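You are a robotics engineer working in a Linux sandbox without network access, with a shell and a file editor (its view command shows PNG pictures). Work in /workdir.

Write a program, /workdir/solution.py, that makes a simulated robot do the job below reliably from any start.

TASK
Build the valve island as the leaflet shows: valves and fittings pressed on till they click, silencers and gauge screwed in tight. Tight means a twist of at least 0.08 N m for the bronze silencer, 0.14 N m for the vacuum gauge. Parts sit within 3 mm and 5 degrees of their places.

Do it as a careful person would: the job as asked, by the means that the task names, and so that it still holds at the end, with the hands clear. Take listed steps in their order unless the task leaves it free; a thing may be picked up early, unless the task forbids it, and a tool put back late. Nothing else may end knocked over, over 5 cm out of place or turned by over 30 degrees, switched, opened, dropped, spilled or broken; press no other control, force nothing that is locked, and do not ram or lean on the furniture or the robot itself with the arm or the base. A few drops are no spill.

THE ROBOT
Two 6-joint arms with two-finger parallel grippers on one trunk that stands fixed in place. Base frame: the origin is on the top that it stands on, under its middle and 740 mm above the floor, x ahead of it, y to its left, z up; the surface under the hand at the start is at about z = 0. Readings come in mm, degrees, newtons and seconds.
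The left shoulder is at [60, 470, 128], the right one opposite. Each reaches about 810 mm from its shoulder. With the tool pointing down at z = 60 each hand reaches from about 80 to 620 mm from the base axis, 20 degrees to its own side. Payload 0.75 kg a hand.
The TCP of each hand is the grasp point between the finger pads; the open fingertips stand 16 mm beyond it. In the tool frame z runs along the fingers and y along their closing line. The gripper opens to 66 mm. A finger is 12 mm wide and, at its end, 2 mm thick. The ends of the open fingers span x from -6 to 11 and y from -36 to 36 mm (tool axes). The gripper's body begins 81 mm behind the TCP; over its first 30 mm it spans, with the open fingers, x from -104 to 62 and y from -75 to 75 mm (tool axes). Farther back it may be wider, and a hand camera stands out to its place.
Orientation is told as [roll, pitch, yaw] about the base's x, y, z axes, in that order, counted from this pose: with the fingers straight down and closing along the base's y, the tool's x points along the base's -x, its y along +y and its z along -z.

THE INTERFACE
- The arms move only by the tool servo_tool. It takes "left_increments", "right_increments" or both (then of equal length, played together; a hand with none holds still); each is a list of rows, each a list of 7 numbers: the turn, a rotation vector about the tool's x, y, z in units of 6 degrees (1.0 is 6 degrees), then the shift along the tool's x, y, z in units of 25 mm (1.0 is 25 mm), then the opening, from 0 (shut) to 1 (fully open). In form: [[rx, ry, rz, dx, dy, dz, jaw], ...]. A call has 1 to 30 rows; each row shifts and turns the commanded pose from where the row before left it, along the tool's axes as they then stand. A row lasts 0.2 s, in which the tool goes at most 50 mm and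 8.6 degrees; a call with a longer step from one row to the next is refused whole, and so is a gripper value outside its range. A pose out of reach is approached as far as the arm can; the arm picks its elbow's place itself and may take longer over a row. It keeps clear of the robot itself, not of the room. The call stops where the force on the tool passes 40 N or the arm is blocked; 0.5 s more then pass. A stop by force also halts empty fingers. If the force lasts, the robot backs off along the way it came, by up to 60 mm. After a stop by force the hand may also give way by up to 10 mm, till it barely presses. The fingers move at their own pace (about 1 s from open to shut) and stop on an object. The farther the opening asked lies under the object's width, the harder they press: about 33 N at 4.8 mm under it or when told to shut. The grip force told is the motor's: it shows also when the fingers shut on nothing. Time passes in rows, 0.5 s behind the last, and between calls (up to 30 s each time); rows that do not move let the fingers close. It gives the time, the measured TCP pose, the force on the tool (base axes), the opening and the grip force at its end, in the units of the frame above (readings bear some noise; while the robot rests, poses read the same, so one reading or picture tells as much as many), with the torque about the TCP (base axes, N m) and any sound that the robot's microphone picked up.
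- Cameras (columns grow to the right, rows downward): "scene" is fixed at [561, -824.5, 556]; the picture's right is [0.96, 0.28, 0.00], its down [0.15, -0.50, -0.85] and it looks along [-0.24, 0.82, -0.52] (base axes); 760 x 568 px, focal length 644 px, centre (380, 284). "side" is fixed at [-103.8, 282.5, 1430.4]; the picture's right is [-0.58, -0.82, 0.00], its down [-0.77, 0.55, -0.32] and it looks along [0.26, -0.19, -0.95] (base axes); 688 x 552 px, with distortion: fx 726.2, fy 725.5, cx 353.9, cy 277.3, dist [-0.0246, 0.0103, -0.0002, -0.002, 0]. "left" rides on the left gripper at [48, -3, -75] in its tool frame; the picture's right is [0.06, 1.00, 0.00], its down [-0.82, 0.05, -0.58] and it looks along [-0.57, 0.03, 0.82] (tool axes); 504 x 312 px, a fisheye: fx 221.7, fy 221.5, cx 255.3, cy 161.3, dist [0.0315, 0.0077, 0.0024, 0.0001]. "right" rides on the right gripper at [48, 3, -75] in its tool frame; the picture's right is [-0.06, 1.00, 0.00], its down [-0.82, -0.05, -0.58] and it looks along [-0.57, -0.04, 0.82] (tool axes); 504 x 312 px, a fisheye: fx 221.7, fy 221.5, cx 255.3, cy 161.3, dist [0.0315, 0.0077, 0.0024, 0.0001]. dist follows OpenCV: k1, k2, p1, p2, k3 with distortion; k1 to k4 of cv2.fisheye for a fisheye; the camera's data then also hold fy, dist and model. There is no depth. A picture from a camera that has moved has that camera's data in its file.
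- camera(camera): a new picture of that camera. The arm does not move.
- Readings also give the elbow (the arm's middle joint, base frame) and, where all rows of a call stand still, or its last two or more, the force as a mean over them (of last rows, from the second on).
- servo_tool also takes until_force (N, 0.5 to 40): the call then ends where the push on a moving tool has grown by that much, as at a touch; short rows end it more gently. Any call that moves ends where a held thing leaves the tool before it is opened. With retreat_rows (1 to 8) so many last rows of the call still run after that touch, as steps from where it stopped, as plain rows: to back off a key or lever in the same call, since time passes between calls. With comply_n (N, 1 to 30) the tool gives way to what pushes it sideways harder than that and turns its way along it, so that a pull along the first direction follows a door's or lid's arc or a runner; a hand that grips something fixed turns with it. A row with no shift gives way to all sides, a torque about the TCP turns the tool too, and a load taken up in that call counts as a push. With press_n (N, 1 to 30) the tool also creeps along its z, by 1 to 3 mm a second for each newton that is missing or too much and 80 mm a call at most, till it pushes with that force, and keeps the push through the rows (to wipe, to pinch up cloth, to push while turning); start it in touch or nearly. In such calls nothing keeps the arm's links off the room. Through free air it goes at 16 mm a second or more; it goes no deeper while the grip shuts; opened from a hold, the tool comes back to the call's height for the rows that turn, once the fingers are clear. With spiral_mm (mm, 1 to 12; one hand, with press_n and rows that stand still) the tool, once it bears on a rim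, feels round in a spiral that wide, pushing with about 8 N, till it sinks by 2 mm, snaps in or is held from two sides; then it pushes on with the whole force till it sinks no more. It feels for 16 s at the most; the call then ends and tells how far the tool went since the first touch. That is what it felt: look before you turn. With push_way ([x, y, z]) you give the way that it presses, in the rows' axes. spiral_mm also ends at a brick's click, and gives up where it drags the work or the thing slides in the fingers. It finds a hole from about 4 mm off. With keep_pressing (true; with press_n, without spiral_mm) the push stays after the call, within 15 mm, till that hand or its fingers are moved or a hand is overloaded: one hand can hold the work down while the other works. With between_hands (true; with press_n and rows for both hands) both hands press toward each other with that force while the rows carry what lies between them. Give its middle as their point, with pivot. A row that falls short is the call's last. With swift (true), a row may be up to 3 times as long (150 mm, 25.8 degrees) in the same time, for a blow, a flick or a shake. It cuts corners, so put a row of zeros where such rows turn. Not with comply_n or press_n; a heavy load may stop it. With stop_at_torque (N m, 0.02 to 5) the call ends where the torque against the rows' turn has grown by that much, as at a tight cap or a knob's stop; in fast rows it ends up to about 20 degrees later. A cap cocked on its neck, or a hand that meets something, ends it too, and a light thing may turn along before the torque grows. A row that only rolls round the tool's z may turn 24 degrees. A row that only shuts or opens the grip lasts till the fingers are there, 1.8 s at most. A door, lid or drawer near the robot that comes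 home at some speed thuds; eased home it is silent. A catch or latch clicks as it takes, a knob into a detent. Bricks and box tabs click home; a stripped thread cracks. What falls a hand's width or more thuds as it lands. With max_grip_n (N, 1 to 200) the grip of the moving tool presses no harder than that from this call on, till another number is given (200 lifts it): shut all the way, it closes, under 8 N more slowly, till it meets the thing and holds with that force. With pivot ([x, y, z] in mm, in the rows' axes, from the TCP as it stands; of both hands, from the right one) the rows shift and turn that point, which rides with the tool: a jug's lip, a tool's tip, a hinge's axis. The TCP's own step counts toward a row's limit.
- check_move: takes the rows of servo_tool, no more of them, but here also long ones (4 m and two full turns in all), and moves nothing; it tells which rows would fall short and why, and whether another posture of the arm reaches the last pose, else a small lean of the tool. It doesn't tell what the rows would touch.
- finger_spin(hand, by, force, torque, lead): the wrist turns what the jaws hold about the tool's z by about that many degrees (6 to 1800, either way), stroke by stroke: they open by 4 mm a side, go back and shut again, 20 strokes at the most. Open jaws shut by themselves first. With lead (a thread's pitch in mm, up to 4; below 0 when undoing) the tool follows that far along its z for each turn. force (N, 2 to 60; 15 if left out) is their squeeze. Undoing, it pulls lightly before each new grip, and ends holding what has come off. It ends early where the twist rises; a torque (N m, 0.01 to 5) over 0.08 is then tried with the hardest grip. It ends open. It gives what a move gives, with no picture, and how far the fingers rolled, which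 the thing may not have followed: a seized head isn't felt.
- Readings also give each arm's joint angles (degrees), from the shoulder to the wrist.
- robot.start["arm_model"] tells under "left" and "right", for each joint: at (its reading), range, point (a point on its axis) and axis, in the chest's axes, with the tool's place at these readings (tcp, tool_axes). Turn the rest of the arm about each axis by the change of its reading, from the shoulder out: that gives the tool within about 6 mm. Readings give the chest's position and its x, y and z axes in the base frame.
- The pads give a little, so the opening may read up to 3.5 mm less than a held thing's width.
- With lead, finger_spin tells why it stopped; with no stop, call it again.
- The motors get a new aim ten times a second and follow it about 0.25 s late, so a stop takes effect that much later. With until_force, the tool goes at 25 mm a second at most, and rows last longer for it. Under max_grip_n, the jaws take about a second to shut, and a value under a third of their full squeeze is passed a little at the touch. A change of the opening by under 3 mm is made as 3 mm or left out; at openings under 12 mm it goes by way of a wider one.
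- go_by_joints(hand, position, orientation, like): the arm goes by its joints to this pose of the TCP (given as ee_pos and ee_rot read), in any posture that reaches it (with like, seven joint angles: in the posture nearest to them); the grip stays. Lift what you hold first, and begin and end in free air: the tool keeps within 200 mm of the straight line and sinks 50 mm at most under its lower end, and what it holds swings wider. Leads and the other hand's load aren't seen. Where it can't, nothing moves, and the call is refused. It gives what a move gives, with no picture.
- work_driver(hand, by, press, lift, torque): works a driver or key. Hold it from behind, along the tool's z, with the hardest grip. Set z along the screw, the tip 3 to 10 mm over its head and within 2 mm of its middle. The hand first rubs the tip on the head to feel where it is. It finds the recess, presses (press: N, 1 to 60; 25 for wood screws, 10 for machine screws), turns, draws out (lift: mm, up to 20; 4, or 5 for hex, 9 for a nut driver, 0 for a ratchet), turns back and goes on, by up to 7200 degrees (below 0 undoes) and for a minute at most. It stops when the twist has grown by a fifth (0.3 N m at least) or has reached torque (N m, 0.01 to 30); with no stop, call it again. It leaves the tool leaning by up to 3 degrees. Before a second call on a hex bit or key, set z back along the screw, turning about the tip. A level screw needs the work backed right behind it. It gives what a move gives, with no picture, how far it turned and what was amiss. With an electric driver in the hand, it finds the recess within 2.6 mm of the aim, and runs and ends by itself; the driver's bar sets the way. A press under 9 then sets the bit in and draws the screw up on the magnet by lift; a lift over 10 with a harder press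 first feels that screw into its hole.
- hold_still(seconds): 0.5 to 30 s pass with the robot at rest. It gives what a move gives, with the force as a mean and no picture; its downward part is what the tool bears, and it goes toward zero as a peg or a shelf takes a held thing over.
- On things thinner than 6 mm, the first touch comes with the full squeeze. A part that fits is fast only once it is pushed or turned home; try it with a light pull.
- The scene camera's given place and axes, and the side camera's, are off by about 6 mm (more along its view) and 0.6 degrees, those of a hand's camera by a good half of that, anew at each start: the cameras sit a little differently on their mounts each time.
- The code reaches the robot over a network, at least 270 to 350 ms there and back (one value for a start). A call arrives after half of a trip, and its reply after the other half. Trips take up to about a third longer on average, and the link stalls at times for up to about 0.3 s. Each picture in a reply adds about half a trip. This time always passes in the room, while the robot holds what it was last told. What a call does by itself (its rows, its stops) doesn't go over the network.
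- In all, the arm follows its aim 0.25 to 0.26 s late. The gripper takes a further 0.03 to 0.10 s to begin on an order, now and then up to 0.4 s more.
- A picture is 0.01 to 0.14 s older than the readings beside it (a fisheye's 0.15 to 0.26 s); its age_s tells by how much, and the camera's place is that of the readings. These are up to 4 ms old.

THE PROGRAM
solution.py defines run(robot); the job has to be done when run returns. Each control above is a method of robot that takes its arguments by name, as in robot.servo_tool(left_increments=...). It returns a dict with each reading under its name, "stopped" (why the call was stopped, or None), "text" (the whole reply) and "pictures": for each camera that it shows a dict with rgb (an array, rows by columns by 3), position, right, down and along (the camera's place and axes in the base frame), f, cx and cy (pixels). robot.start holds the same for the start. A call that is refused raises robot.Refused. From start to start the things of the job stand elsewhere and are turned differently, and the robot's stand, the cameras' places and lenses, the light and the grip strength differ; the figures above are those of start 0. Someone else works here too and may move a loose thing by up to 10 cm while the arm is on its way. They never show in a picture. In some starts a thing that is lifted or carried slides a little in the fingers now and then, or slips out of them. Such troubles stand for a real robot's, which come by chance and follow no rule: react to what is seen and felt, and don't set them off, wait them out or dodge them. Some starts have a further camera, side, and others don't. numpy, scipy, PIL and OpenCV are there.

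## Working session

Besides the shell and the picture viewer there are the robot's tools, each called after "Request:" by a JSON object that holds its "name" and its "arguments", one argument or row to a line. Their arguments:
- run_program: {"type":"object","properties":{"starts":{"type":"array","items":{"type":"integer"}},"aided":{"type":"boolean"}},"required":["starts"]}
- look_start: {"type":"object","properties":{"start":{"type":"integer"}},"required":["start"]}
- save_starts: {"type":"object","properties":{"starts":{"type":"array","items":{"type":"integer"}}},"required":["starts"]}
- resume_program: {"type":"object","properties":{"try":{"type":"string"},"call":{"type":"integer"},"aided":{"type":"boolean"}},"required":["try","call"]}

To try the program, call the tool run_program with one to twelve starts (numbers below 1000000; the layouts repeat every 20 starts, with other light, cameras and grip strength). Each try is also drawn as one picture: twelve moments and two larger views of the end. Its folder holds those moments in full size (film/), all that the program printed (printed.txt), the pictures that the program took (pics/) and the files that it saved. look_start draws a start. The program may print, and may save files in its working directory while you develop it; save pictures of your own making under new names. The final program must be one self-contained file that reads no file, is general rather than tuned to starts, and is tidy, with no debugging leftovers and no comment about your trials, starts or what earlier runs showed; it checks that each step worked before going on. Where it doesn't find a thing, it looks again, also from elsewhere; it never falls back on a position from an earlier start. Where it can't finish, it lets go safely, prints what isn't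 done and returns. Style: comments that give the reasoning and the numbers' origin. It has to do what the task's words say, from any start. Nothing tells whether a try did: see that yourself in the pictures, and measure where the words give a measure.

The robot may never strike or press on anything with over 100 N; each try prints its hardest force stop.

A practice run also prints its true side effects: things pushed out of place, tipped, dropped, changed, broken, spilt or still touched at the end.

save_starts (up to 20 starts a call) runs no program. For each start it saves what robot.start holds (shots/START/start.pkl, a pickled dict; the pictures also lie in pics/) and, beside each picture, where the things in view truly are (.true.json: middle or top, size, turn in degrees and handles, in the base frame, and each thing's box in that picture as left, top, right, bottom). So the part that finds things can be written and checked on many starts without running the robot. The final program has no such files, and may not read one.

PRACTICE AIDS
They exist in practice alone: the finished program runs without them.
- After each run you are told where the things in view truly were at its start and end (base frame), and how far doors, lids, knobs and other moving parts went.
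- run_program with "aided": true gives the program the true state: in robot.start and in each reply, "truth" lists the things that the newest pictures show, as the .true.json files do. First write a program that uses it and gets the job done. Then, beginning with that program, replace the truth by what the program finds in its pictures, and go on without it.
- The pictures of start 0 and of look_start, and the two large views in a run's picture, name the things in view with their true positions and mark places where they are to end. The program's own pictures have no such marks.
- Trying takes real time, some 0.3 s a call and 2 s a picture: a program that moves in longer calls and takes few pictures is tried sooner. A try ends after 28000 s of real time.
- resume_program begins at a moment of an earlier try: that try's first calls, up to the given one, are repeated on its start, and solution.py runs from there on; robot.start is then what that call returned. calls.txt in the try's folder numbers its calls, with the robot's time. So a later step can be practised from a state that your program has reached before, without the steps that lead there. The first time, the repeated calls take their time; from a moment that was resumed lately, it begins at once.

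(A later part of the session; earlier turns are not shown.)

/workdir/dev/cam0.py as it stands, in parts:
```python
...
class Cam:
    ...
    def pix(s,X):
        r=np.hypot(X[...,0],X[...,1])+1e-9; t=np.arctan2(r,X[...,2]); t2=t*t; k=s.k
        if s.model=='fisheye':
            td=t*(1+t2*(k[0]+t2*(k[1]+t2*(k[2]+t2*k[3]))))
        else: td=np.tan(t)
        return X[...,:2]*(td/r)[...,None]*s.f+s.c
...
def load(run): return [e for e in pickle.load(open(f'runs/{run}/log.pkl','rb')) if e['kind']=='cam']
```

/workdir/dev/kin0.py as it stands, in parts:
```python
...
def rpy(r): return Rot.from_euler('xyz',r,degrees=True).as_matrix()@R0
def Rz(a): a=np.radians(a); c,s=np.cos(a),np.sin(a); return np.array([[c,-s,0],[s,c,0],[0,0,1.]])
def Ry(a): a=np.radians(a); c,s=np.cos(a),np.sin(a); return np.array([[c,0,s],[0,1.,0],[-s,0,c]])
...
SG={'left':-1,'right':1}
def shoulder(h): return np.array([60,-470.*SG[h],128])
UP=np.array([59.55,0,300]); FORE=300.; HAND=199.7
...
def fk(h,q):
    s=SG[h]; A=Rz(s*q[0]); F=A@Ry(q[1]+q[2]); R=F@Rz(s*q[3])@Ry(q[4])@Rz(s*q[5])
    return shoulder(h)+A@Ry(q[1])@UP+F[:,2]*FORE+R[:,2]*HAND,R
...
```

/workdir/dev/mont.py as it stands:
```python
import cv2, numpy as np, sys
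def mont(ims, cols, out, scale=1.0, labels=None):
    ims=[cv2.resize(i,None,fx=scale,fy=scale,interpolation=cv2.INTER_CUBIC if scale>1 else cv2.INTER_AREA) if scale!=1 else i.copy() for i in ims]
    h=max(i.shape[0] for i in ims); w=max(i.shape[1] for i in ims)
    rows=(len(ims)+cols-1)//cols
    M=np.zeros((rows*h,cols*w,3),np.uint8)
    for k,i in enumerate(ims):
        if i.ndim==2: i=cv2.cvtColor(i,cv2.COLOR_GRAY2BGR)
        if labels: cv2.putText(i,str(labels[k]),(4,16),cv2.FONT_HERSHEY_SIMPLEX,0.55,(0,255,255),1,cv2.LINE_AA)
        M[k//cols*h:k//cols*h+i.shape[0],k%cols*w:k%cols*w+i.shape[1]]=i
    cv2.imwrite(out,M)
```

View /workdir/tmp/a.png

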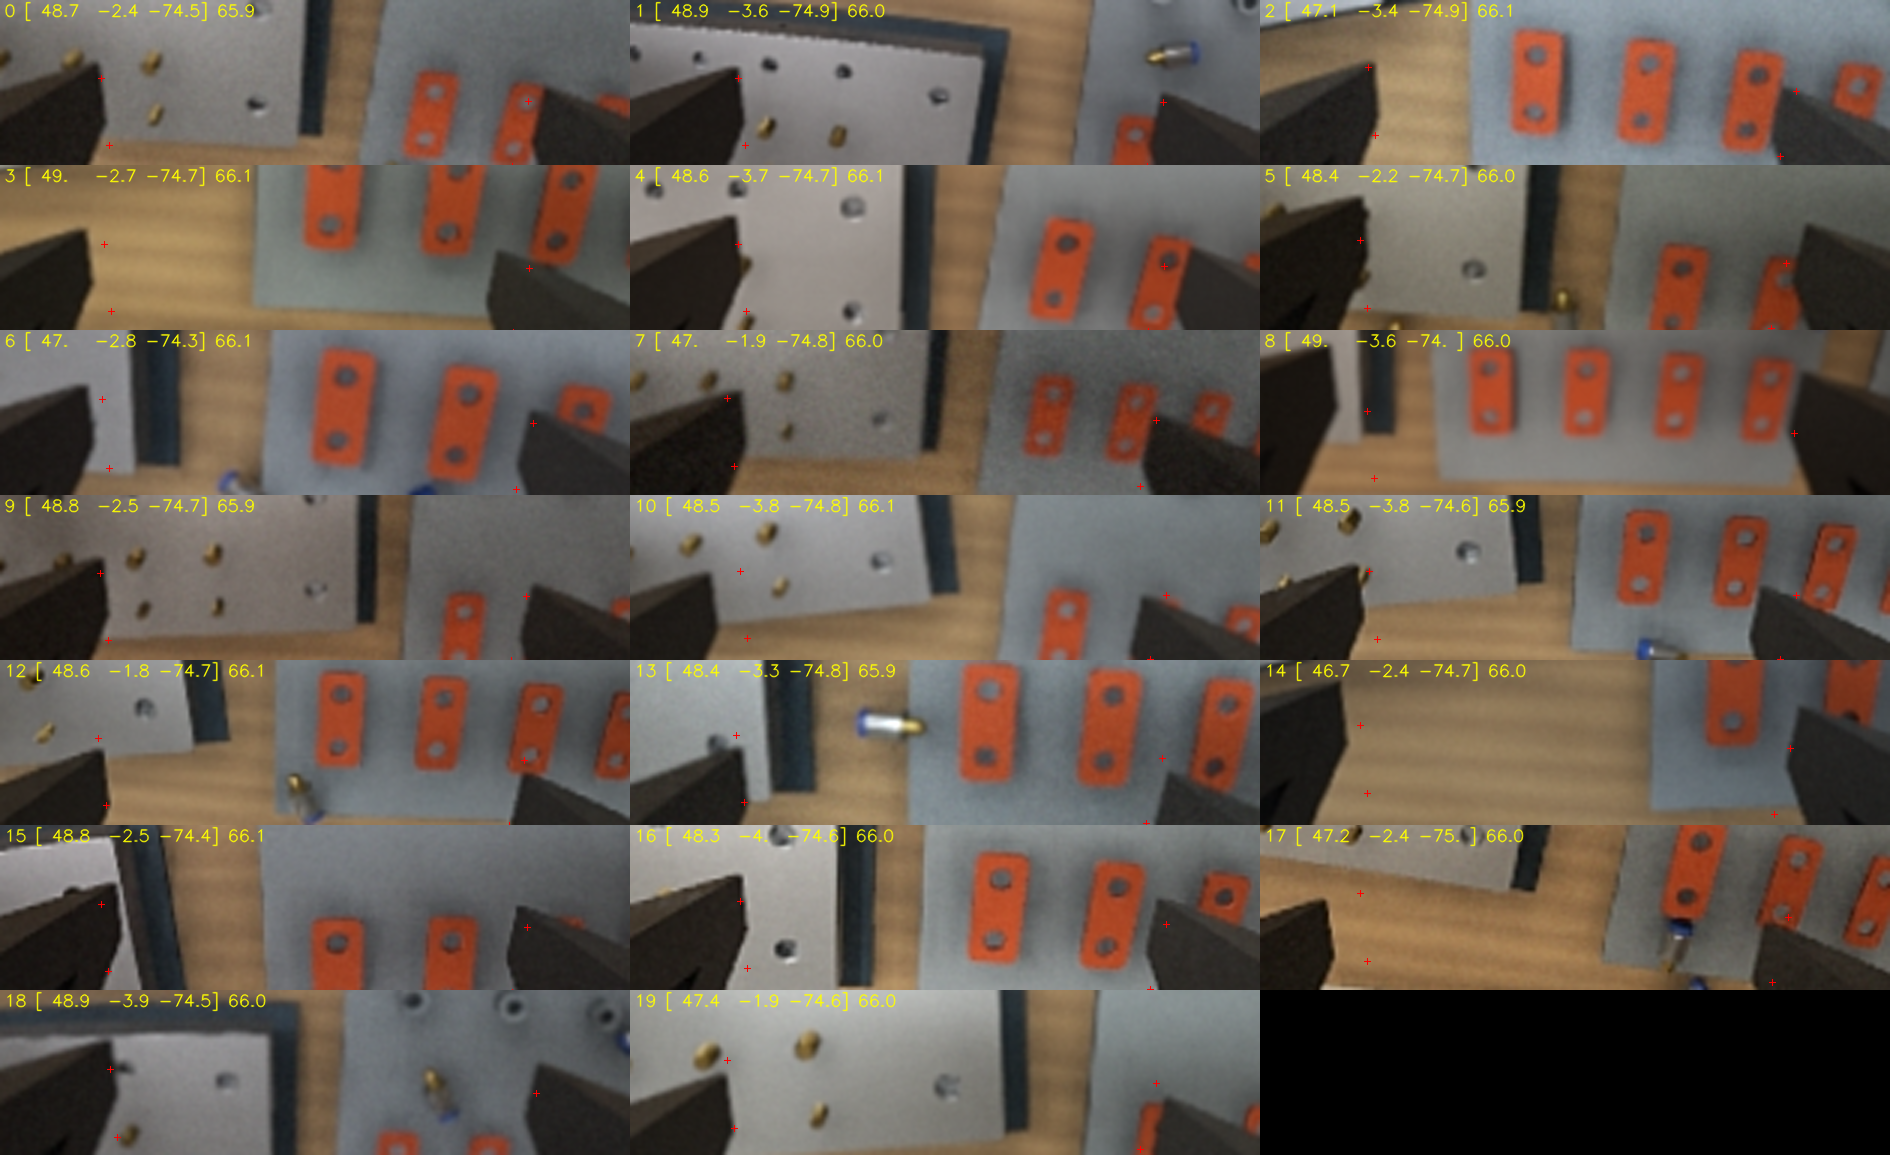

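```bash
cd /workdir; cat > dev/fit0.py <<'E'
import numpy as np, cv2, pickle
from cam0 import *
from scipy.ndimage import map_coordinates
def T(R=np.eye(3),p=(0,0,0)):
    M=np.eye(4); M[:3,:3]=R; M[:3,3]=p; return M
def inv(M): return T(M[:3,:3].T,-M[:3,:3].T@M[:3,3])
def ap(M,P): return P@M[:3,:3].T+M[:3,3]
def expm(x): return T(Rot.from_rotvec(x[3:],degrees=True).as_matrix(),x[:3])
def logm(M): return np.r_[M[:3,3],Rot.from_matrix(M[:3,:3]).as_rotvec(degrees=True)]
class Solid:
    def __init__(s,poly,z0,z1,mat,round_=False,step=2.):
        s.poly=np.array(poly,float); s.z0=z0; s.z1=z1; s.mat=mat; s.round=round_; s.step=step
        e=np.roll(s.poly,-1,0)-s.poly; s.len=np.linalg.norm(e,axis=1); s.t=e/s.len[:,None]; s.n=np.c_[s.t[:,1],-s.t[:,0]]; s.d=(s.n*s.poly).sum(1)
    def hides(s,P,c):
        N=np.r_[np.c_[s.n,np.zeros(len(s.n))],[[0,0,1],[0,0,-1]]]; D=np.r_[s.d,s.z1,-s.z0]-0.15
        a=D-P@N.T; b=(c-P)@N.T; b=np.where(np.abs(b)<1e-9,1e-9,b); t=a/b
        return np.maximum(np.where(b<0,t,-1).max(1),0)<np.minimum(np.where(b>0,t,2).min(1),1)
    def edges(s,c):
        side=s.n@c[:2]>s.d; out=[]
        for z,cap in ((s.z1,c[2]>s.z1),(s.z0,c[2]<s.z0)):
            for i in range(len(s.poly)):
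                if cap or side[i]:
                    m=max(1,int(s.len[i]/s.step)) if s.round else max(2,int(s.len[i]/s.step))
                    out.append((s,'rim',i,z,m,cap!=side[i]))
        for i in range(len(s.poly)):
            if side[i]!=side[i-1] or (side[i] and not s.round): out.append((s,'up',i,0,max(2,int((s.z1-s.z0)/s.step)),side[i]!=side[i-1]))
        return out
def box(x0,x1,y0,y1,z0,z1,mat,step=2.): return Solid([(x0,y0),(x1,y0),(x1,y1),(x0,y1)],z0,z1,mat,False,step)
def cyl(x,y,r,z0,z1,mat,n=24,step=2.):
    a=np.arange(n)*2*np.pi/n; r=r*(1+(1-np.cos(np.pi/n))/2)
    return Solid(np.c_[x+r*np.cos(a),y+r*np.sin(a)],z0,z1,mat,True,step)
def plan(solids,c):
    E=[]
    for k,s in enumerate(solids):
        E+=[(k,)+e[1:] for e in s.edges(c)]
    return E
def points(solids,E):
    P=[];Tn=[];K=[];S=[]
    for k,kind,i,z,m,sil in E:
        s=solids[k]; u=(np.arange(m)+.5)/m
        if kind=='rim':
            zz=s.z1 if z=='top' else s.z0
            P.append(np.c_[s.poly[i]+np.outer(u*s.len[i],s.t[i]),np.full(m,zz)]); Tn.append(np.tile([*s.t[i],0],(m,1)))
        else:
            P.append(np.c_[np.tile(s.poly[i],(m,1)),s.z0+u*(s.z1-s.z0)]); Tn.append(np.tile([0,0,1.],(m,1)))
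        K+=[k]*m; S+=[sil]*m
    return np.concatenate(P),np.concatenate(Tn),np.array(K),np.array(S)
def contour(solids,c):
    E=[(k,kind,i,('top' if z==solids[k].z1 else 'bot'),m,sil) for k,kind,i,z,m,sil in plan(solids,c)]
    P,Tn,K,S=points(solids,E); vis=np.ones(len(P),bool)
    for k,s in enumerate(solids):
        if s.mat!='hole': vis&=~(s.hides(P,c)&(K!=k))
    return E,P,Tn,K,S,vis
def prep(c,fingers=True):
    im=c.rgb.astype(np.float32); c.im=cv2.GaussianBlur(im,(0,0),0.7)
    h,w=im.shape[:2]; u,v=np.meshgrid(np.arange(w),np.arange(h)); c.ok=(np.hypot(u-c.c[0],v-c.c[1])<246)&(u>2)&(v>2)&(u<w-3)&(v<h-3)
def samp(im,uv):
    return cv2.remap(im,uv[...,0].astype(np.float32),uv[...,1].astype(np.float32),cv2.INTER_LINEAR,borderMode=cv2.BORDER_REPLICATE)
def measure(c,uv,n,R):
    s=np.arange(-R-1,R+1.01,0.5); t=np.c_[-n[:,1],n[:,0]]
    pr=sum(samp(c.im,uv[:,None]+s[None,:,None]*n[:,None]+a*t[:,None]) for a in (-1,0,1))/3
    lv=np.sqrt(pr.mean(2)[:,1:-1]+20)/10
    g=np.linalg.norm(pr[:,2:]-pr[:,:-2],axis=2)/lv; s=s[1:-1]
    pk=(g[:,1:-1]>=g[:,2:])&(g[:,1:-1]>g[:,:-2]); sc=np.where(pk,np.minimum(g[:,1:-1],25+0.1*g[:,1:-1])*np.exp(-0.5*(s[1:-1]/(0.7*R))**2),0)
    j=sc.argmax(1)+1; i=np.arange(len(uv)); a,b,d=g[i,j-1],g[i,j],g[i,j+1]
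    off=s[j]+0.5*np.clip(0.5*(a-d)/np.minimum(a-2*b+d,-1e-6),-1,1)
    return off,np.where(sc.max(1)>0,b,0)
def normals(c,M,P,Tn):
    uv=c.pix(ap(M,P)); t=c.pix(ap(M,P+0.5*Tn))-uv; t/=np.linalg.norm(t,axis=1)[:,None]+1e-9
    return uv,np.c_[-t[:,1],t[:,0]]
def okat(c,uv): return samp(c.ok.astype(np.uint8)*255,uv[None])[0]>250
def refine(c,solids,M,ranges=(6,4,3,2,2,1.5),sig=(10,10,10,5,5,5),use=None):
    """M: object in camera frame"""
    M0=M.copy()
    for R in ranges:
        E,P,Tn,K,S,vis=contour(solids,inv(M)[:3,3]); uv,n=normals(c,M,P,Tn); vis&=okat(c,uv)
        if use is not None: vis&=use(P,K,S)
        if vis.sum()<10: return M,None
        P,uv,n=P[vis],uv[vis],n[vis]; off,g=measure(c,uv,n,R); goal=((uv*n).sum(1)+off); w0=np.clip((g-3)/12,0,1)
        for it in range(3):
            f=lambda M:(c.pix(ap(M,P))*n).sum(1)
            r=goal-f(M); J=np.stack([(f(M@expm(np.eye(6)[k]*0.01))-f(M))/0.01 for k in range(6)],1)
            w=w0/(1+(r/(0.25*R+0.1))**2); W=np.diag(1/np.array(sig)**2)*2
            x=np.linalg.solve(J.T@(J*w[:,None])+W,J.T@(w*r)-W@logm(inv(M0)@M)); M=M@expm(x)
    return M,dict(E=E,vis=vis,n=n,goal=goal,w=w,r=r,uv=uv,K=K[vis],q=(w0*(np.abs(r)<0.8)).mean())
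def coarse(c,solids,M,rad=36,rolls=(-6,-4,-2,0,2,4,6),use=None):
    gx=cv2.Sobel(c.im,-1,1,0)/8; gy=cv2.Sobel(c.im,-1,0,1)/8; lv=np.sqrt(c.im.mean(2)+20)/10
    G=np.stack([cv2.GaussianBlur(np.minimum(np.linalg.norm(gx*np.cos(a)+gy*np.sin(a),axis=2)/lv,12)*c.ok,(0,0),1.5) for a in np.arange(8)*np.pi/8])
    G-=0.6*G.mean(0)
    E,P,Tn,K,S,vis=contour(solids,inv(M)[:3,3]); vis&=okat(c,c.pix(ap(M,P)))
    if use is not None: vis&=use(P,K,S)
    P,Tn=P[vis],Tn[vis]; uv,n=normals(c,M,P,Tn); b=np.round(np.arctan2(n[:,1],n[:,0])/np.pi*8).astype(int)%8
    best=(-1e9,); sh=np.stack(np.meshgrid(*[np.arange(-rad,rad+1,1.5)]*2),-1).reshape(-1,2)/222
    X=ap(M,P)
    J=[(c.pix(X@Rot.from_rotvec(np.eye(3)[k]*.01).as_matrix().T)-uv)/.01 for k in range(3)]
    for ro in np.radians(rolls):
        U=uv+J[2]*ro+sh[:,0,None,None]*J[0]+sh[:,1,None,None]*J[1]
        sc=G[b,np.clip(U[...,1]+.5,0,311).astype(int),np.clip(U[...,0]+.5,0,503).astype(int)].sum(1)
        j=sc.argmax()
        if sc[j]>best[0]: best=(sc[j],np.r_[sh[j],ro])
    return T(Rot.from_rotvec(best[1]).as_matrix())@M
def draw(c,solids,M,z=3,img=None,col=(0,0,255)):
    if img is None: img=cv2.resize(c.rgb[...,::-1].copy(),None,fx=z,fy=z,interpolation=cv2.INTER_CUBIC)
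    E,P,Tn,K,S,vis=contour(solids,inv(M)[:3,3]); uv=c.pix(ap(M,P[vis]))
    for u in uv:
        if abs(u).max()<2000: cv2.circle(img,(int((u[0]+.5)*z*16-8),int((u[1]+.5)*z*16-8)),10,col,-1,cv2.LINE_AA,4)
    return img
def fingermask(L,h):
    ims=np.stack([e['pic']['rgb'].mean(2) for e in L if e['h']==h]); m=(np.percentile(ims,85,axis=0)<68).astype(np.uint8)
    return cv2.dilate(cv2.morphologyEx(m,cv2.MORPH_OPEN,np.ones((3,3))),np.ones((7,7)))>0
E
cat > dev/man0.py <<'E'
from fit0 import *
G0=dict(L=145,W=55,top=36,bt=6,pitch=45,x0=0,yf=-36,ya=1,yb=34,ra=4.,rb=2.8,pt=50,xs=-122,ys=28,ys2=-28,xg=122,yg=0,rf=4.7,rs=5.2,rg=5.5)
def manifold(g):
    S=[box(-160,160,-65,65,0,g['bt'],'plate',5),box(-g['L'],g['L'],-g['W'],g['W'],g['bt'],g['top'],'alu',5)]
    for i in range(4):
        x=g['x0']+(i-1.5)*g['pitch']
        S+=[cyl(x,g['ya'],g['ra'],g['top'],g['pt'],'brass',16),cyl(x,g['yb'],g['rb'],g['top'],g['pt'],'brass',16),cyl(x,g['yf'],g['rf'],g['top']-.01,g['top'],'hole',16)]
    S+=[cyl(g['xs'],g['ys'],g['rs'],g['top']-.01,g['top'],'hole',16),cyl(g['xs'],g['ys2'],g['rs'],g['top']-.01,g['top'],'hole',16),cyl(g['xg'],g['yg'],g['rg'],g['top']-.01,g['top'],'hole',16)]
    return S
def use(P,K,S): return ~((K==0)&(P[:,2]>1)&~S)&(S|(K<2))
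if __name__=='__main__':
  for run,c0,yaw in (('004_start0',[401,42,0],-88),('004_start4',[403,-11,0],-90)):
    L=load(run); S=manifold(G0); W=T(Rz(yaw),c0); fm={h:fingermask(L,h) for h in SG}; out=[]; ims=[]
    for i,e in enumerate(L):
        c=Cam(e['pic']); prep(c); c.ok&=~fm[e['h']]
        M0=inv(T(c.R,c.p))@W
        M=coarse(c,S,M0,use=use); M,info=refine(c,S,M,ranges=(8,6,5,4,3,3,2,2),use=use)
        d=logm(M0@inv(M)); print(i,e['h'],d.round(1),round(info['q'],2))
        out.append((c,M,e)); ims.append(draw(c,S,M,1))
    pickle.dump(out,open(f'tmp/{run}.pkl','wb'))
    mont(ims[::3],4,f'tmp/{run}.png',1,list(range(0,44,3)))
E
cd dev; sed -i "s#f'runs/#f'/workdir/runs/#" cam0.py; cd ..; PYTHONPATH=dev python3 dev/man0.py | awk 'NR<=44'
```

```text
Traceback (most recent call last):
  File "/workdir/dev/man0.py", line 1, in <module>
    from fit0 import *
  File "/workdir/dev/fit0.py", line 1, in <module>
    import numpy as np, cv2, pickle
ModuleNotFoundError: No module named 'cv2'
```

View /workdir/tmp/004_start0.png

```text
The path /workdir/tmp/004_start0.png does not exist. Please provide a valid path.
```

```bash
cd /workdir; echo $PYTHONPATH; python3 dev/man0.py | awk 'NR<=44'
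```

```text
0 right [-7.8  8.9 -3.9  2.6  0.9 -2.7] 0.7
1 right [-6.   8.9 -2.2  2.7  0.6 -2.7] 0.69
2 right [-2.7 10.5 -2.2  1.  -0.7 -3.8] 0.58
3 right [ 3.1  2.2  2.5 -0.8 -0.4 -3.9] 0.64
4 right [ 4.4  1.7  0.8 -1.8 -0.4 -3.7] 0.58
5 right [ 1.4  4.2  0.3 -1.2  0.8 -2.7] 0.73
6 right [ 2.4  8.  -1.4 -1.4  2.  -2.9] 0.56
7 right [-0.5  2.9 -2.  -1.3  1.8 -2.1] 0.68
8 right [ 1.7  3.  -1.1 -1.5  1.4 -1.9] 0.69
9 right [ 3.9 -3.7 -1.1 -2.8  0.8 -2.8] 0.69
10 right [ 0.7  1.4 -1.5 -1.6  1.9 -1.8] 0.67
11 right [-1.2 10.6 -5.9  0.2  3.3 -1.5] 0.65
12 right [ 5.4  6.3 -4.8  1.3  1.4 -2.2] 0.59
13 right [ 4.3  1.2 -4.7 -0.9  1.1 -2.1] 0.69
14 right [-0.3 -0.7 -4.2 -0.9  2.2 -1.9] 0.66
15 right [ 4.4 -3.7 -9.8 -1.7  3.2 -2.3] 0.68
16 right [ 0.5  5.9 -6.5  1.7  2.2 -2.2] 0.61
17 right [  8.8   0.8 -10.5  -0.1   0.3  -2.4] 0.68
18 right [-10.9  -0.8  -3.6   0.5   3.8  -1.9] 0.65
19 right [-10.3   3.5  -4.2   2.    3.4  -2.2] 0.57
20 right [-9.  -0.3 -3.8  1.   2.9 -2.1] 0.74
21 right [-13.1   0.8  -2.6   1.    4.6  -1.2] 0.72
22 left [10.2  1.2 -2.3  2.4  1.  -0.4] 0.73
23 left [8.9 6.4 0.1 2.8 1.6 0.5] 0.7
24 left [ 5.7  8.9 -2.4  2.6  2.7 -0.3] 0.76
25 left [ 1.6 10.3 -0.5  1.2  3.7  0.6] 0.68
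26 left [-5.2  2.1  5.7 -1.3  3.7  0.2] 0.59
27 left [-4.9  2.8  5.3 -1.3  2.1  0.1] 0.59
28 left [-8.   2.8  3.9 -1.7  2.9  0.4] 0.65
29 left [-4.7  3.9  4.5 -1.5  1.9 -0.4] 0.69
30 left [-6.   2.1  5.4 -2.1  2.1 -0.2] 0.62
31 left [-5.4  9.1  3.8 -1.5  0.6 -1.5] 0.68
32 left [-5.3  3.4  4.  -2.   1.7 -0.7] 0.65
33 left [-5.3  3.1  2.3 -2.1 -0.1 -1.7] 0.63
34 left [-4.9 -1.4  3.5 -2.3  0.5 -1.3] 0.65
35 left [-9.5  3.6  1.  -1.2  0.9 -0.9] 0.55
36 left [-4.7  8.1 -1.9 -1.1 -1.9 -3.5] 0.66
37 left [-7.6  6.9 -5.   0.8 -0.5 -3. ] 0.72
38 left [-5.7  3.1  0.9  0.4 -0.4 -2. ] 0.6
39 left [-13.3   0.8  -3.8   0.4   0.7  -1.9] 0.66
40 left [-11.6   2.6  -7.6   2.9   0.6  -2.4] 0.58
41 left [ -8.5  -1.2 -11.3   1.6  -0.9  -2.6] 0.69
42 left [ 0.9 -1.4  0.5  0.9 -1.  -2. ] 0.73
43 left [ 7.9 -3.8 -1.6  1.8 -1.5 -3. ] 0.55
```

View /workdir/tmp/004_start0.png

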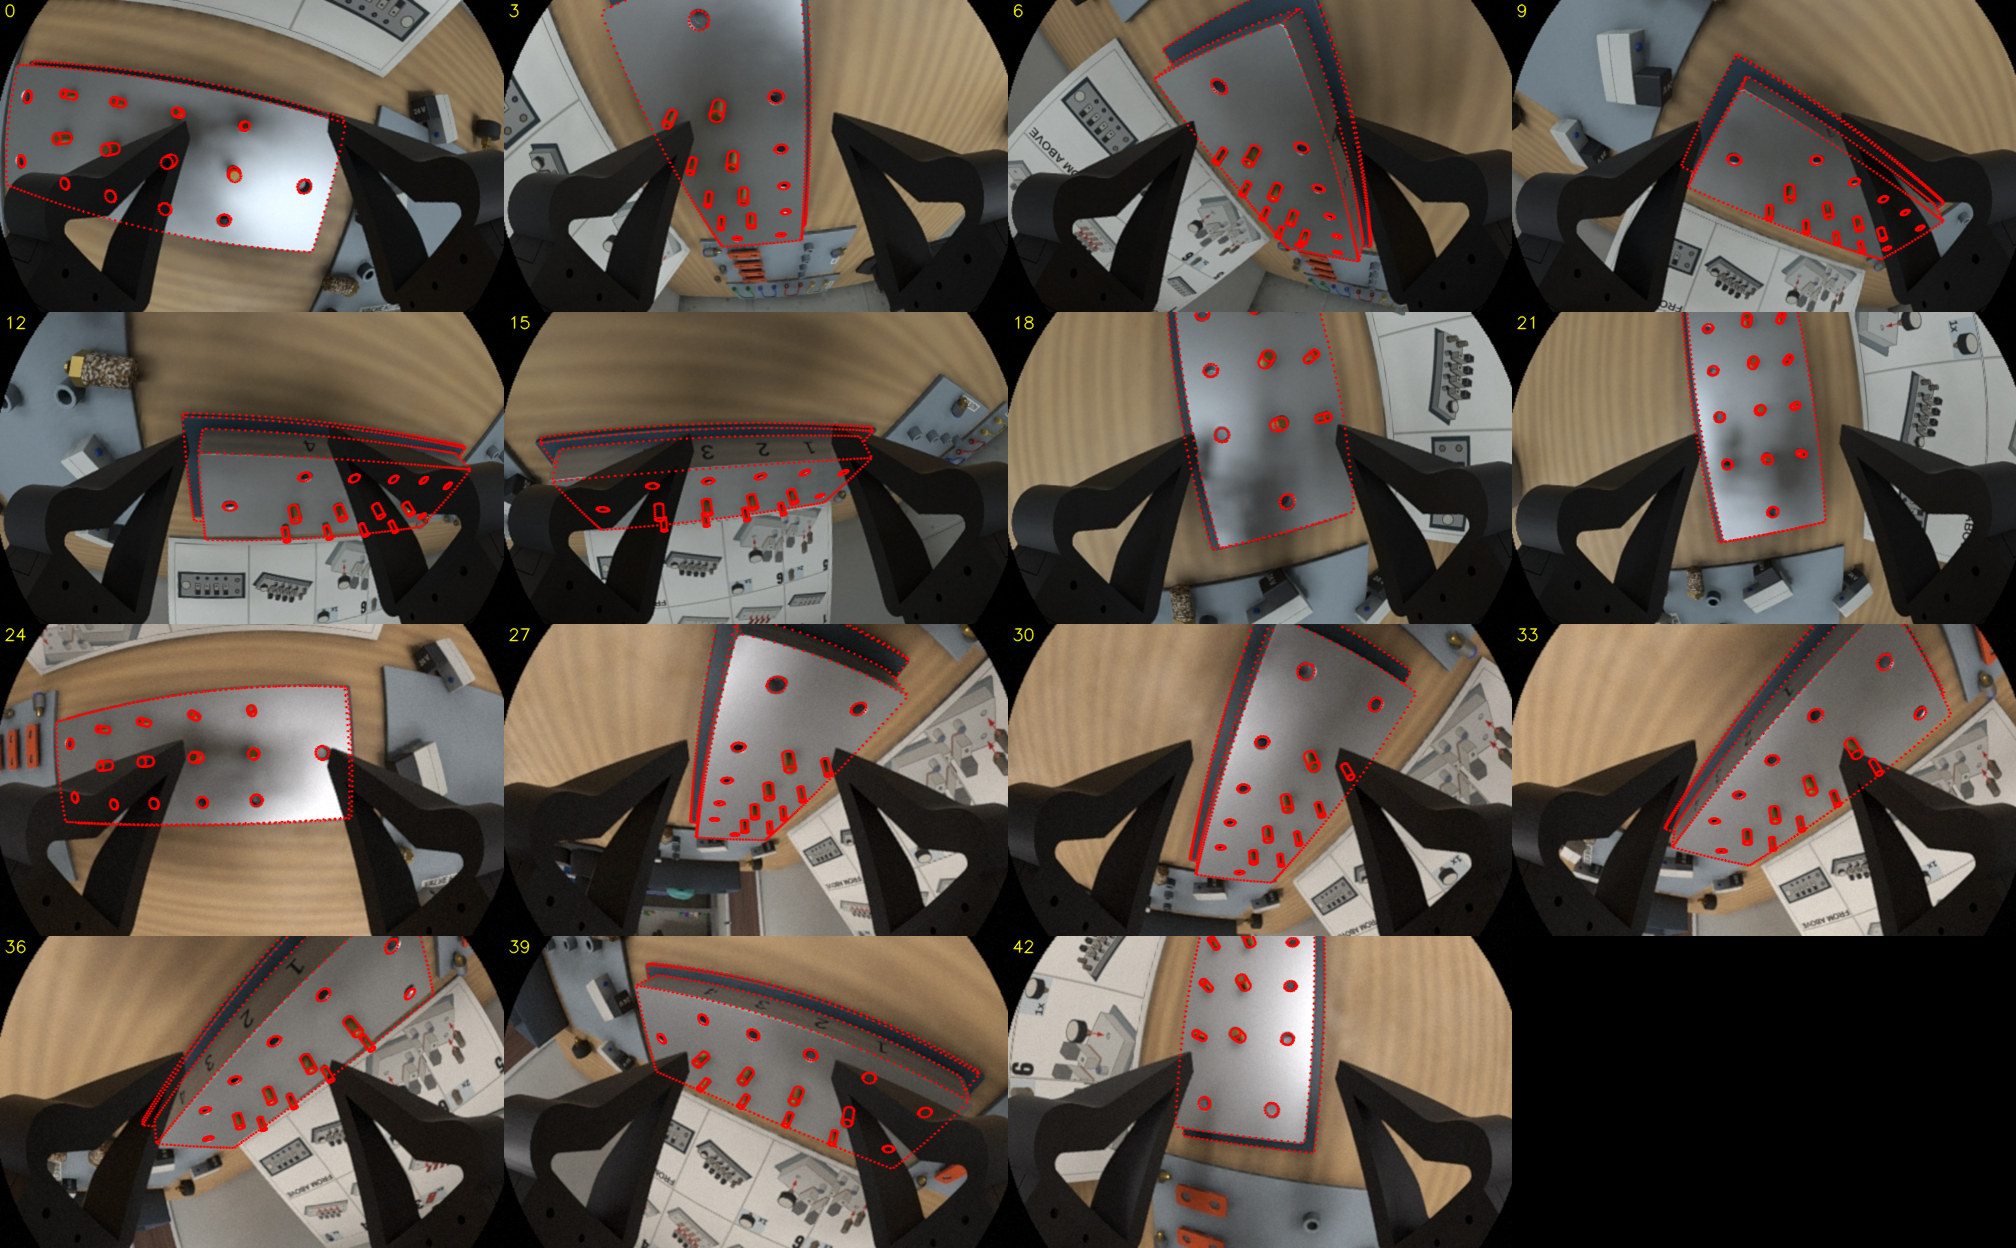

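```bash
cd /workdir; cat > dev/ba.py <<'E'
from fit0 import *
def ba(views,make,g,use=None,iters=6,free=None,R=(3,2,1.5),sig=(10,10,10,5,5,5),verbose=True):
    """views: list of [c,M]; refines geometry g (dict)"""
    keys=free or list(g)
    for it in range(iters):
        H=np.eye(len(keys))*0.5; b=np.zeros(len(keys)); S=make(g); Sd=[make({**g,k:g[k]+.02}) for k in keys]; qs=[]
        for v in views:
            c,M=v[0],v[1]; M,info=refine(c,S,M,ranges=R,use=use,sig=sig); v[1]=M
            if info is None: continue
            E,vis,n,w=info['E'],info['vis'],info['n'],info['w']; P=points(S,E)[0][vis]; qs.append(info['q'])
            f=lambda M,P:(c.pix(ap(M,P))*n).sum(1); f0=f(M,P); r=info['goal']-f0
            Jp=np.stack([(f(M@expm(np.eye(6)[k]*0.01),P)-f0)/0.01 for k in range(6)],1)
            Jg=np.stack([(f(M,points(s,E)[0][vis])-f0)/.02 for s in Sd],1)
            A=Jp.T@(Jp*w[:,None])+np.diag(2/np.array(sig)**2); B=Jp.T@(Jg*w[:,None]); Ai=np.linalg.inv(A)
            H+=Jg.T@(Jg*w[:,None])-B.T@Ai@B; b+=Jg.T@(w*r)-B.T@Ai@(Jp.T@(w*r))
        x=np.linalg.solve(H,b)*1.3
        g={**g,**{k:g[k]+d for k,d in zip(keys,x)}}
        if verbose: print(round(np.mean(qs),3),{k:round(float(g[k]),2) for k in keys})
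    return g
E
cat > tmp/t.py <<'E'
import sys; sys.path.insert(0,'dev')
from man0 import *; from ba import ba
V=[list(v) for r in ('004_start0','004_start4') for v in pickle.load(open(f'tmp/{r}.pkl','rb'))]
g=ba(V,manifold,G0,use,iters=6)
pickle.dump(V,open('tmp/manviews.pkl','wb'))
ims=[draw(V[i][0],manifold(g),V[i][1],3)[:700,300:1200] for i in (6,15,27,39)]
mont(ims,2,'tmp/a.png')
E
time python3 tmp/t.py
```

```text
0.664 {'L': 145.37, 'W': 55.16, 'top': 34.29, 'bt': 5.14, 'pitch': 44.64, 'x0': 0.09, 'yf': -35.99, 'ya': 1.68, 'yb': 34.16, 'ra': 4.12, 'rb': 2.77, 'pt': 48.06, 'xs': -122.07, 'ys': 28.03, 'ys2': -28.22, 'xg': 122.27, 'yg': 0.1, 'rf': 4.54, 'rs': 5.11, 'rg': 5.47}
0.75 {'L': 145.59, 'W': 55.21, 'top': 33.15, 'bt': 4.89, 'pitch': 44.43, 'x0': 0.19, 'yf': -36.07, 'ya': 2.04, 'yb': 34.27, 'ra': 4.18, 'rb': 2.8, 'pt': 46.86, 'xs': -122.1, 'ys': 28.0, 'ys2': -28.29, 'xg': 122.46, 'yg': 0.13, 'rf': 4.38, 'rs': 5.08, 'rg': 5.44}
0.798 {'L': 145.67, 'W': 55.21, 'top': 32.47, 'bt': 4.72, 'pitch': 44.32, 'x0': 0.19, 'yf': -36.15, 'ya': 2.17, 'yb': 34.3, 'ra': 4.18, 'rb': 2.81, 'pt': 46.2, 'xs': -122.13, 'ys': 27.92, 'ys2': -28.32, 'xg': 122.51, 'yg': 0.11, 'rf': 4.27, 'rs': 5.05, 'rg': 5.38}
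0.814 {'L': 145.68, 'W': 55.2, 'top': 32.22, 'bt': 4.66, 'pitch': 44.28, 'x0': 0.18, 'yf': -36.21, 'ya': 2.21, 'yb': 34.31, 'ra': 4.18, 'rb': 2.82, 'pt': 45.98, 'xs': -122.16, 'ys': 27.83, 'ys2': -28.33, 'xg': 122.54, 'yg': 0.03, 'rf': 4.2, 'rs': 5.04, 'rg': 5.31}
0.817 {'L': 145.69, 'W': 55.2, 'top': 32.16, 'bt': 4.65, 'pitch': 44.26, 'x0': 0.18, 'yf': -36.26, 'ya': 2.23, 'yb': 34.31, 'ra': 4.18, 'rb': 2.82, 'pt': 45.93, 'xs': -122.19, 'ys': 27.78, 'ys2': -28.36, 'xg': 122.56, 'yg': -0.05, 'rf': 4.15, 'rs': 5.03, 'rg': 5.25}
0.819 {'L': 145.69, 'W': 55.2, 'top': 32.14, 'bt': 4.65, 'pitch': 44.25, 'x0': 0.17, 'yf': -36.29, 'ya': 2.23, 'yb': 34.31, 'ra': 4.18, 'rb': 2.82, 'pt': 45.92, 'xs': -122.22, 'ys': 27.75, 'ys2': -28.37, 'xg': 122.56, 'yg': -0.09, 'rf': 4.12, 'rs': 5.02, 'rg': 5.22}
real	2m38.008s
user	2m37.039s
sys	0m1.003s
```

View /workdir/tmp/a.png

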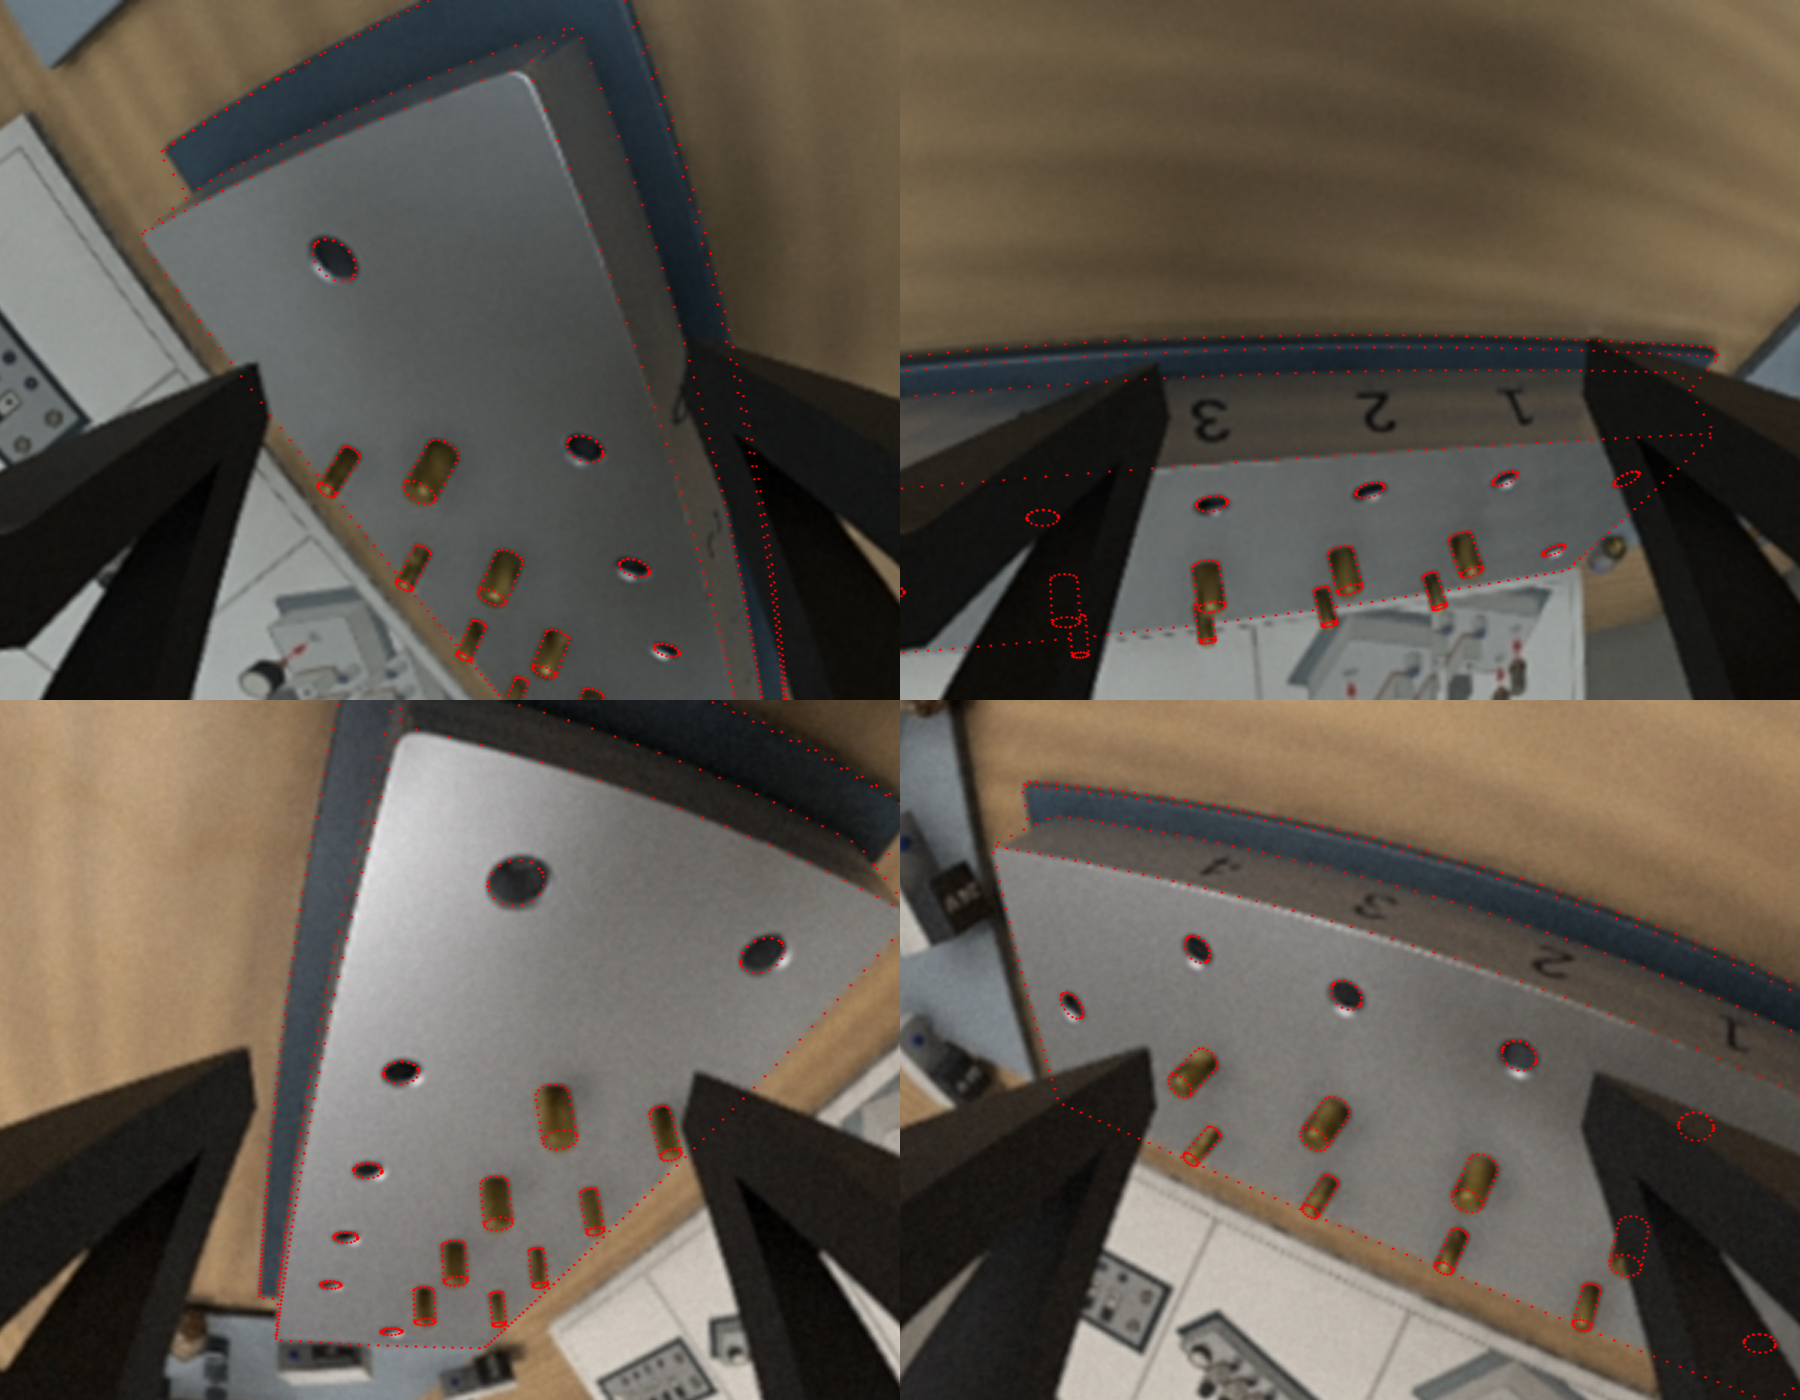

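```bash
cd /workdir
cat > tmp/t.py <<'E'
import sys; sys.path.insert(0,'dev')
from man0 import *
g=dict(G0,top=36,bt=8.3,pitch=44,ya=2.1,yb=34.1,ra=4.15,rb=2.8,pt=49.8,rf=4.2,rs=5,rg=5.2)
S=manifold(g); S[0]=box(-159.3,159.3,-64.7,64.7,3.8,8.3,'plate',5)
V=pickle.load(open('tmp/manviews.pkl','rb')); out=[]
for c,M,e in V:
    M,info=refine(c,S,M@T(p=[0,0,-3.9]),ranges=(3,2,2,1.5,1.5),use=use)
    h=e['h']; o=e['o']; out.append(dict(h=h,M=M,p=np.array(o[h+'_ee_pos']),R=rpy(o[h+'_ee_rot']),q=np.delete(o[h+'_joint angles'],2),C=T(c.R,c.p),qual=info['q'],F=np.array(o[h+'_contact_force'])))
pickle.dump(out,open('tmp/calib.pkl','wb'))
E
python3 tmp/t.py
cat > tmp/t2.py <<'E'
import sys; sys.path.insert(0,'dev')
from fit0 import *
from scipy.optimize import least_squares
np.set_printoptions(suppress=True,linewidth=170,precision=2)
D=pickle.load(open('tmp/calib.pkl','rb'))
def frames(h,q):
    s=SG[h]; A=Rz(s*q[0]); F=A@Ry(q[1]+q[2]); G=F@Rz(s*q[3]); R=G@Ry(q[4])@Rz(s*q[5]); sh=shoulder(h); el=sh+A@Ry(q[1])@UP; w=el+F[:,2]*FORE
    return [sh,sh,el,w,w,w],[np.array([0,0,s]),A[:,1],A[:,1],s*F[:,2],G[:,1],s*R[:,2]],R
def grav(h,q):
    P,Ax,R=frames(h,q); ms=[((P[1]+P[2])/2,0.8,1),((P[2]+P[3])/2,0.75,2),(P[3]+R@[-10,0,80],0.9,5)]
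    return np.array([sum(np.cross(c-P[j],[0,0,-9.81*m])@Ax[j]/1000 for c,m,k in ms if j<=k) for j in range(6)])
for st,(c0,yaw) in enumerate((([401,42,0],-88),([403,-11,0],-90))):
  for h in ('right','left'):
    d=[x for x in D[st*44:st*44+44] if x['h']==h]
    qs=[x['q'] for x in d]; gs=[grav(h,q) for q in qs]
    X0=inv(T(d[0]['R'],d[0]['p']))@d[0]['C']
    for mode in ('off','off+grav','off+grav+sign'):
        def res(x,raw=False):
            r=[]
            for k,v in enumerate(d):
                q=qs[k]+x[:6]
                if 'grav' in mode: q=q+x[15:21]*gs[k]
                if 'sign' in mode: q=q+x[21:27]*np.tanh(gs[k]*20)
                p,R=fk(h,q); Tt=T(R,p); W=T(Rz(yaw+x[14]),[c0[0]+x[12],c0[1]+x[13],0])
                e=logm(inv(Tt)@W@inv(v['M'])@inv(X0@expm(x[6:12]))); r.append(e)
            r=np.array(r)
            if raw: return r
            return np.r_[(r*[1,1,1,3,3,3]).ravel(),x[:6]/10,x[6:9]/3,x[9:12]/0.6,x[12:15]/0.4,x[15:]/10]
        x=least_squares(res,np.zeros(27)).x
        print(st,h,mode,'rms',res(x,True).std(0),'\n   off',x[:6],'cam',x[6:12],'man',x[12:15],'grav',x[15:21],'sgn',x[21:])
E
python3 tmp/t2.py
```

```text
0 right off rms [0.54 0.47 0.48 0.14 0.25 0.1 ] 
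   off [ 0.9   0.04  0.17 -1.53 -1.54 -2.05] cam [-0.5   1.99 -2.25 -0.17  0.08  0.07] man [0.12 0.07 0.67] grav [0. 0. 0. 0. 0. 0.] sgn [0. 0. 0. 0. 0. 0.]
0 right off+grav rms [0.51 0.49 0.44 0.14 0.25 0.09] 
   off [ 0.92 -0.3   0.94 -1.55 -1.53 -2.  ] cam [-0.48  1.91 -2.02 -0.18  0.09  0.08] man [0.08 0.02 0.64] grav [ 0.    0.04 -0.2   0.02  0.1   1.43] sgn [0. 0. 0. 0. 0. 0.]
0 right off+grav+sign rms [0.52 0.49 0.44 0.14 0.25 0.09] 
   off [ 0.92 -0.16  0.6  -1.56 -1.66 -2.  ] cam [-0.46  1.9  -1.95 -0.19  0.1   0.08] man [0.09 0.03 0.64] grav [-0.    0.04 -0.27  0.01 -0.17  0.26] sgn [ 0.   -0.16  0.6   0.01  0.22  0.09]
0 left off rms [0.57 0.57 0.65 0.21 0.3  0.12] 
   off [ 1.03 -0.46  0.5  -0.99 -2.25  3.04] cam [-1.42 -1.07  2.38  0.    0.13  0.13] man [ 0.2  -0.25  0.01] grav [0. 0. 0. 0. 0. 0.] sgn [0. 0. 0. 0. 0. 0.]
0 left off+grav rms [0.51 0.51 0.64 0.21 0.31 0.12] 
   off [ 1.04 -0.59  0.43 -1.04 -2.22  3.07] cam [-1.43 -1.12  2.47  0.01  0.13  0.14] man [ 0.11 -0.14  0.02] grav [ 0.    0.01  0.03  0.35 -0.25  1.08] sgn [0. 0. 0. 0. 0. 0.]
0 left off+grav+sign rms [0.53 0.51 0.64 0.21 0.3  0.11] 
   off [ 1.04 -0.3   0.16 -1.04 -2.21  3.08] cam [-1.43 -1.13  2.48  0.01  0.13  0.14] man [ 0.1  -0.14  0.03] grav [-0.    0.02  0.06  0.   -0.01 -0.32] sgn [-0.   -0.3   0.16  0.08 -0.07  0.08]
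1 right off rms [0.57 0.51 0.5  0.28 0.24 0.13] 
   off [ 0.53  0.97 -1.2  -2.31  1.59 -1.7 ] cam [ 1.44  1.11 -3.36  0.05 -0.   -0.07] man [-0.27 -0.34 -0.17] grav [0. 0. 0. 0. 0. 0.] sgn [0. 0. 0. 0. 0. 0.]
1 right off+grav rms [0.45 0.53 0.44 0.28 0.24 0.12] 
   off [ 0.52  1.35 -0.69 -2.27  1.55 -1.76] cam [ 1.4   1.19 -3.59  0.05  0.   -0.06] man [-0.14 -0.17 -0.15] grav [-0.   -0.04 -0.16 -0.21  0.35  2.32] sgn [0. 0. 0. 0. 0. 0.]
1 right off+grav+sign rms [0.46 0.53 0.44 0.27 0.24 0.12] 
   off [ 0.52  0.67 -0.21 -2.27  1.4  -1.77] cam [ 1.44  1.18 -3.52  0.04  0.02 -0.05] man [-0.14 -0.17 -0.14] grav [-0.   -0.04 -0.23  0.04  0.09  0.03] sgn [-0.    0.67 -0.21 -0.05  0.23  0.15]
1 left off rms [0.38 0.38 0.51 0.25 0.24 0.13] 
   off [-1.16 -0.03 -0.24  2.85  1.01 -1.14] cam [-2.88  0.85  4.16  0.43 -0.2  -0.02] man [ 0.02 -0.02 -0.07] grav [0. 0. 0. 0. 0. 0.] sgn [0. 0. 0. 0. 0. 0.]
1 left off+grav rms [0.37 0.45 0.51 0.24 0.22 0.12] 
   off [-1.17  0.05 -0.76  2.89  0.94 -1.18] cam [-2.87  0.87  4.03  0.45 -0.2  -0.02] man [ 0.07 -0.08 -0.09] grav [-0.   -0.01  0.14 -0.45  0.25  2.08] sgn [0. 0. 0. 0. 0. 0.]
1 left off+grav+sign rms [0.37 0.46 0.51 0.23 0.23 0.12] 
   off [-1.17  0.03 -0.42  2.9   0.94 -1.18] cam [-2.86  0.87  4.02  0.46 -0.19 -0.02] man [ 0.07 -0.08 -0.1 ] grav [ 0.   -0.01  0.16 -0.3   0.32 -0.48] sgn [-0.    0.03 -0.42 -0.03 -0.02  0.17]
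```

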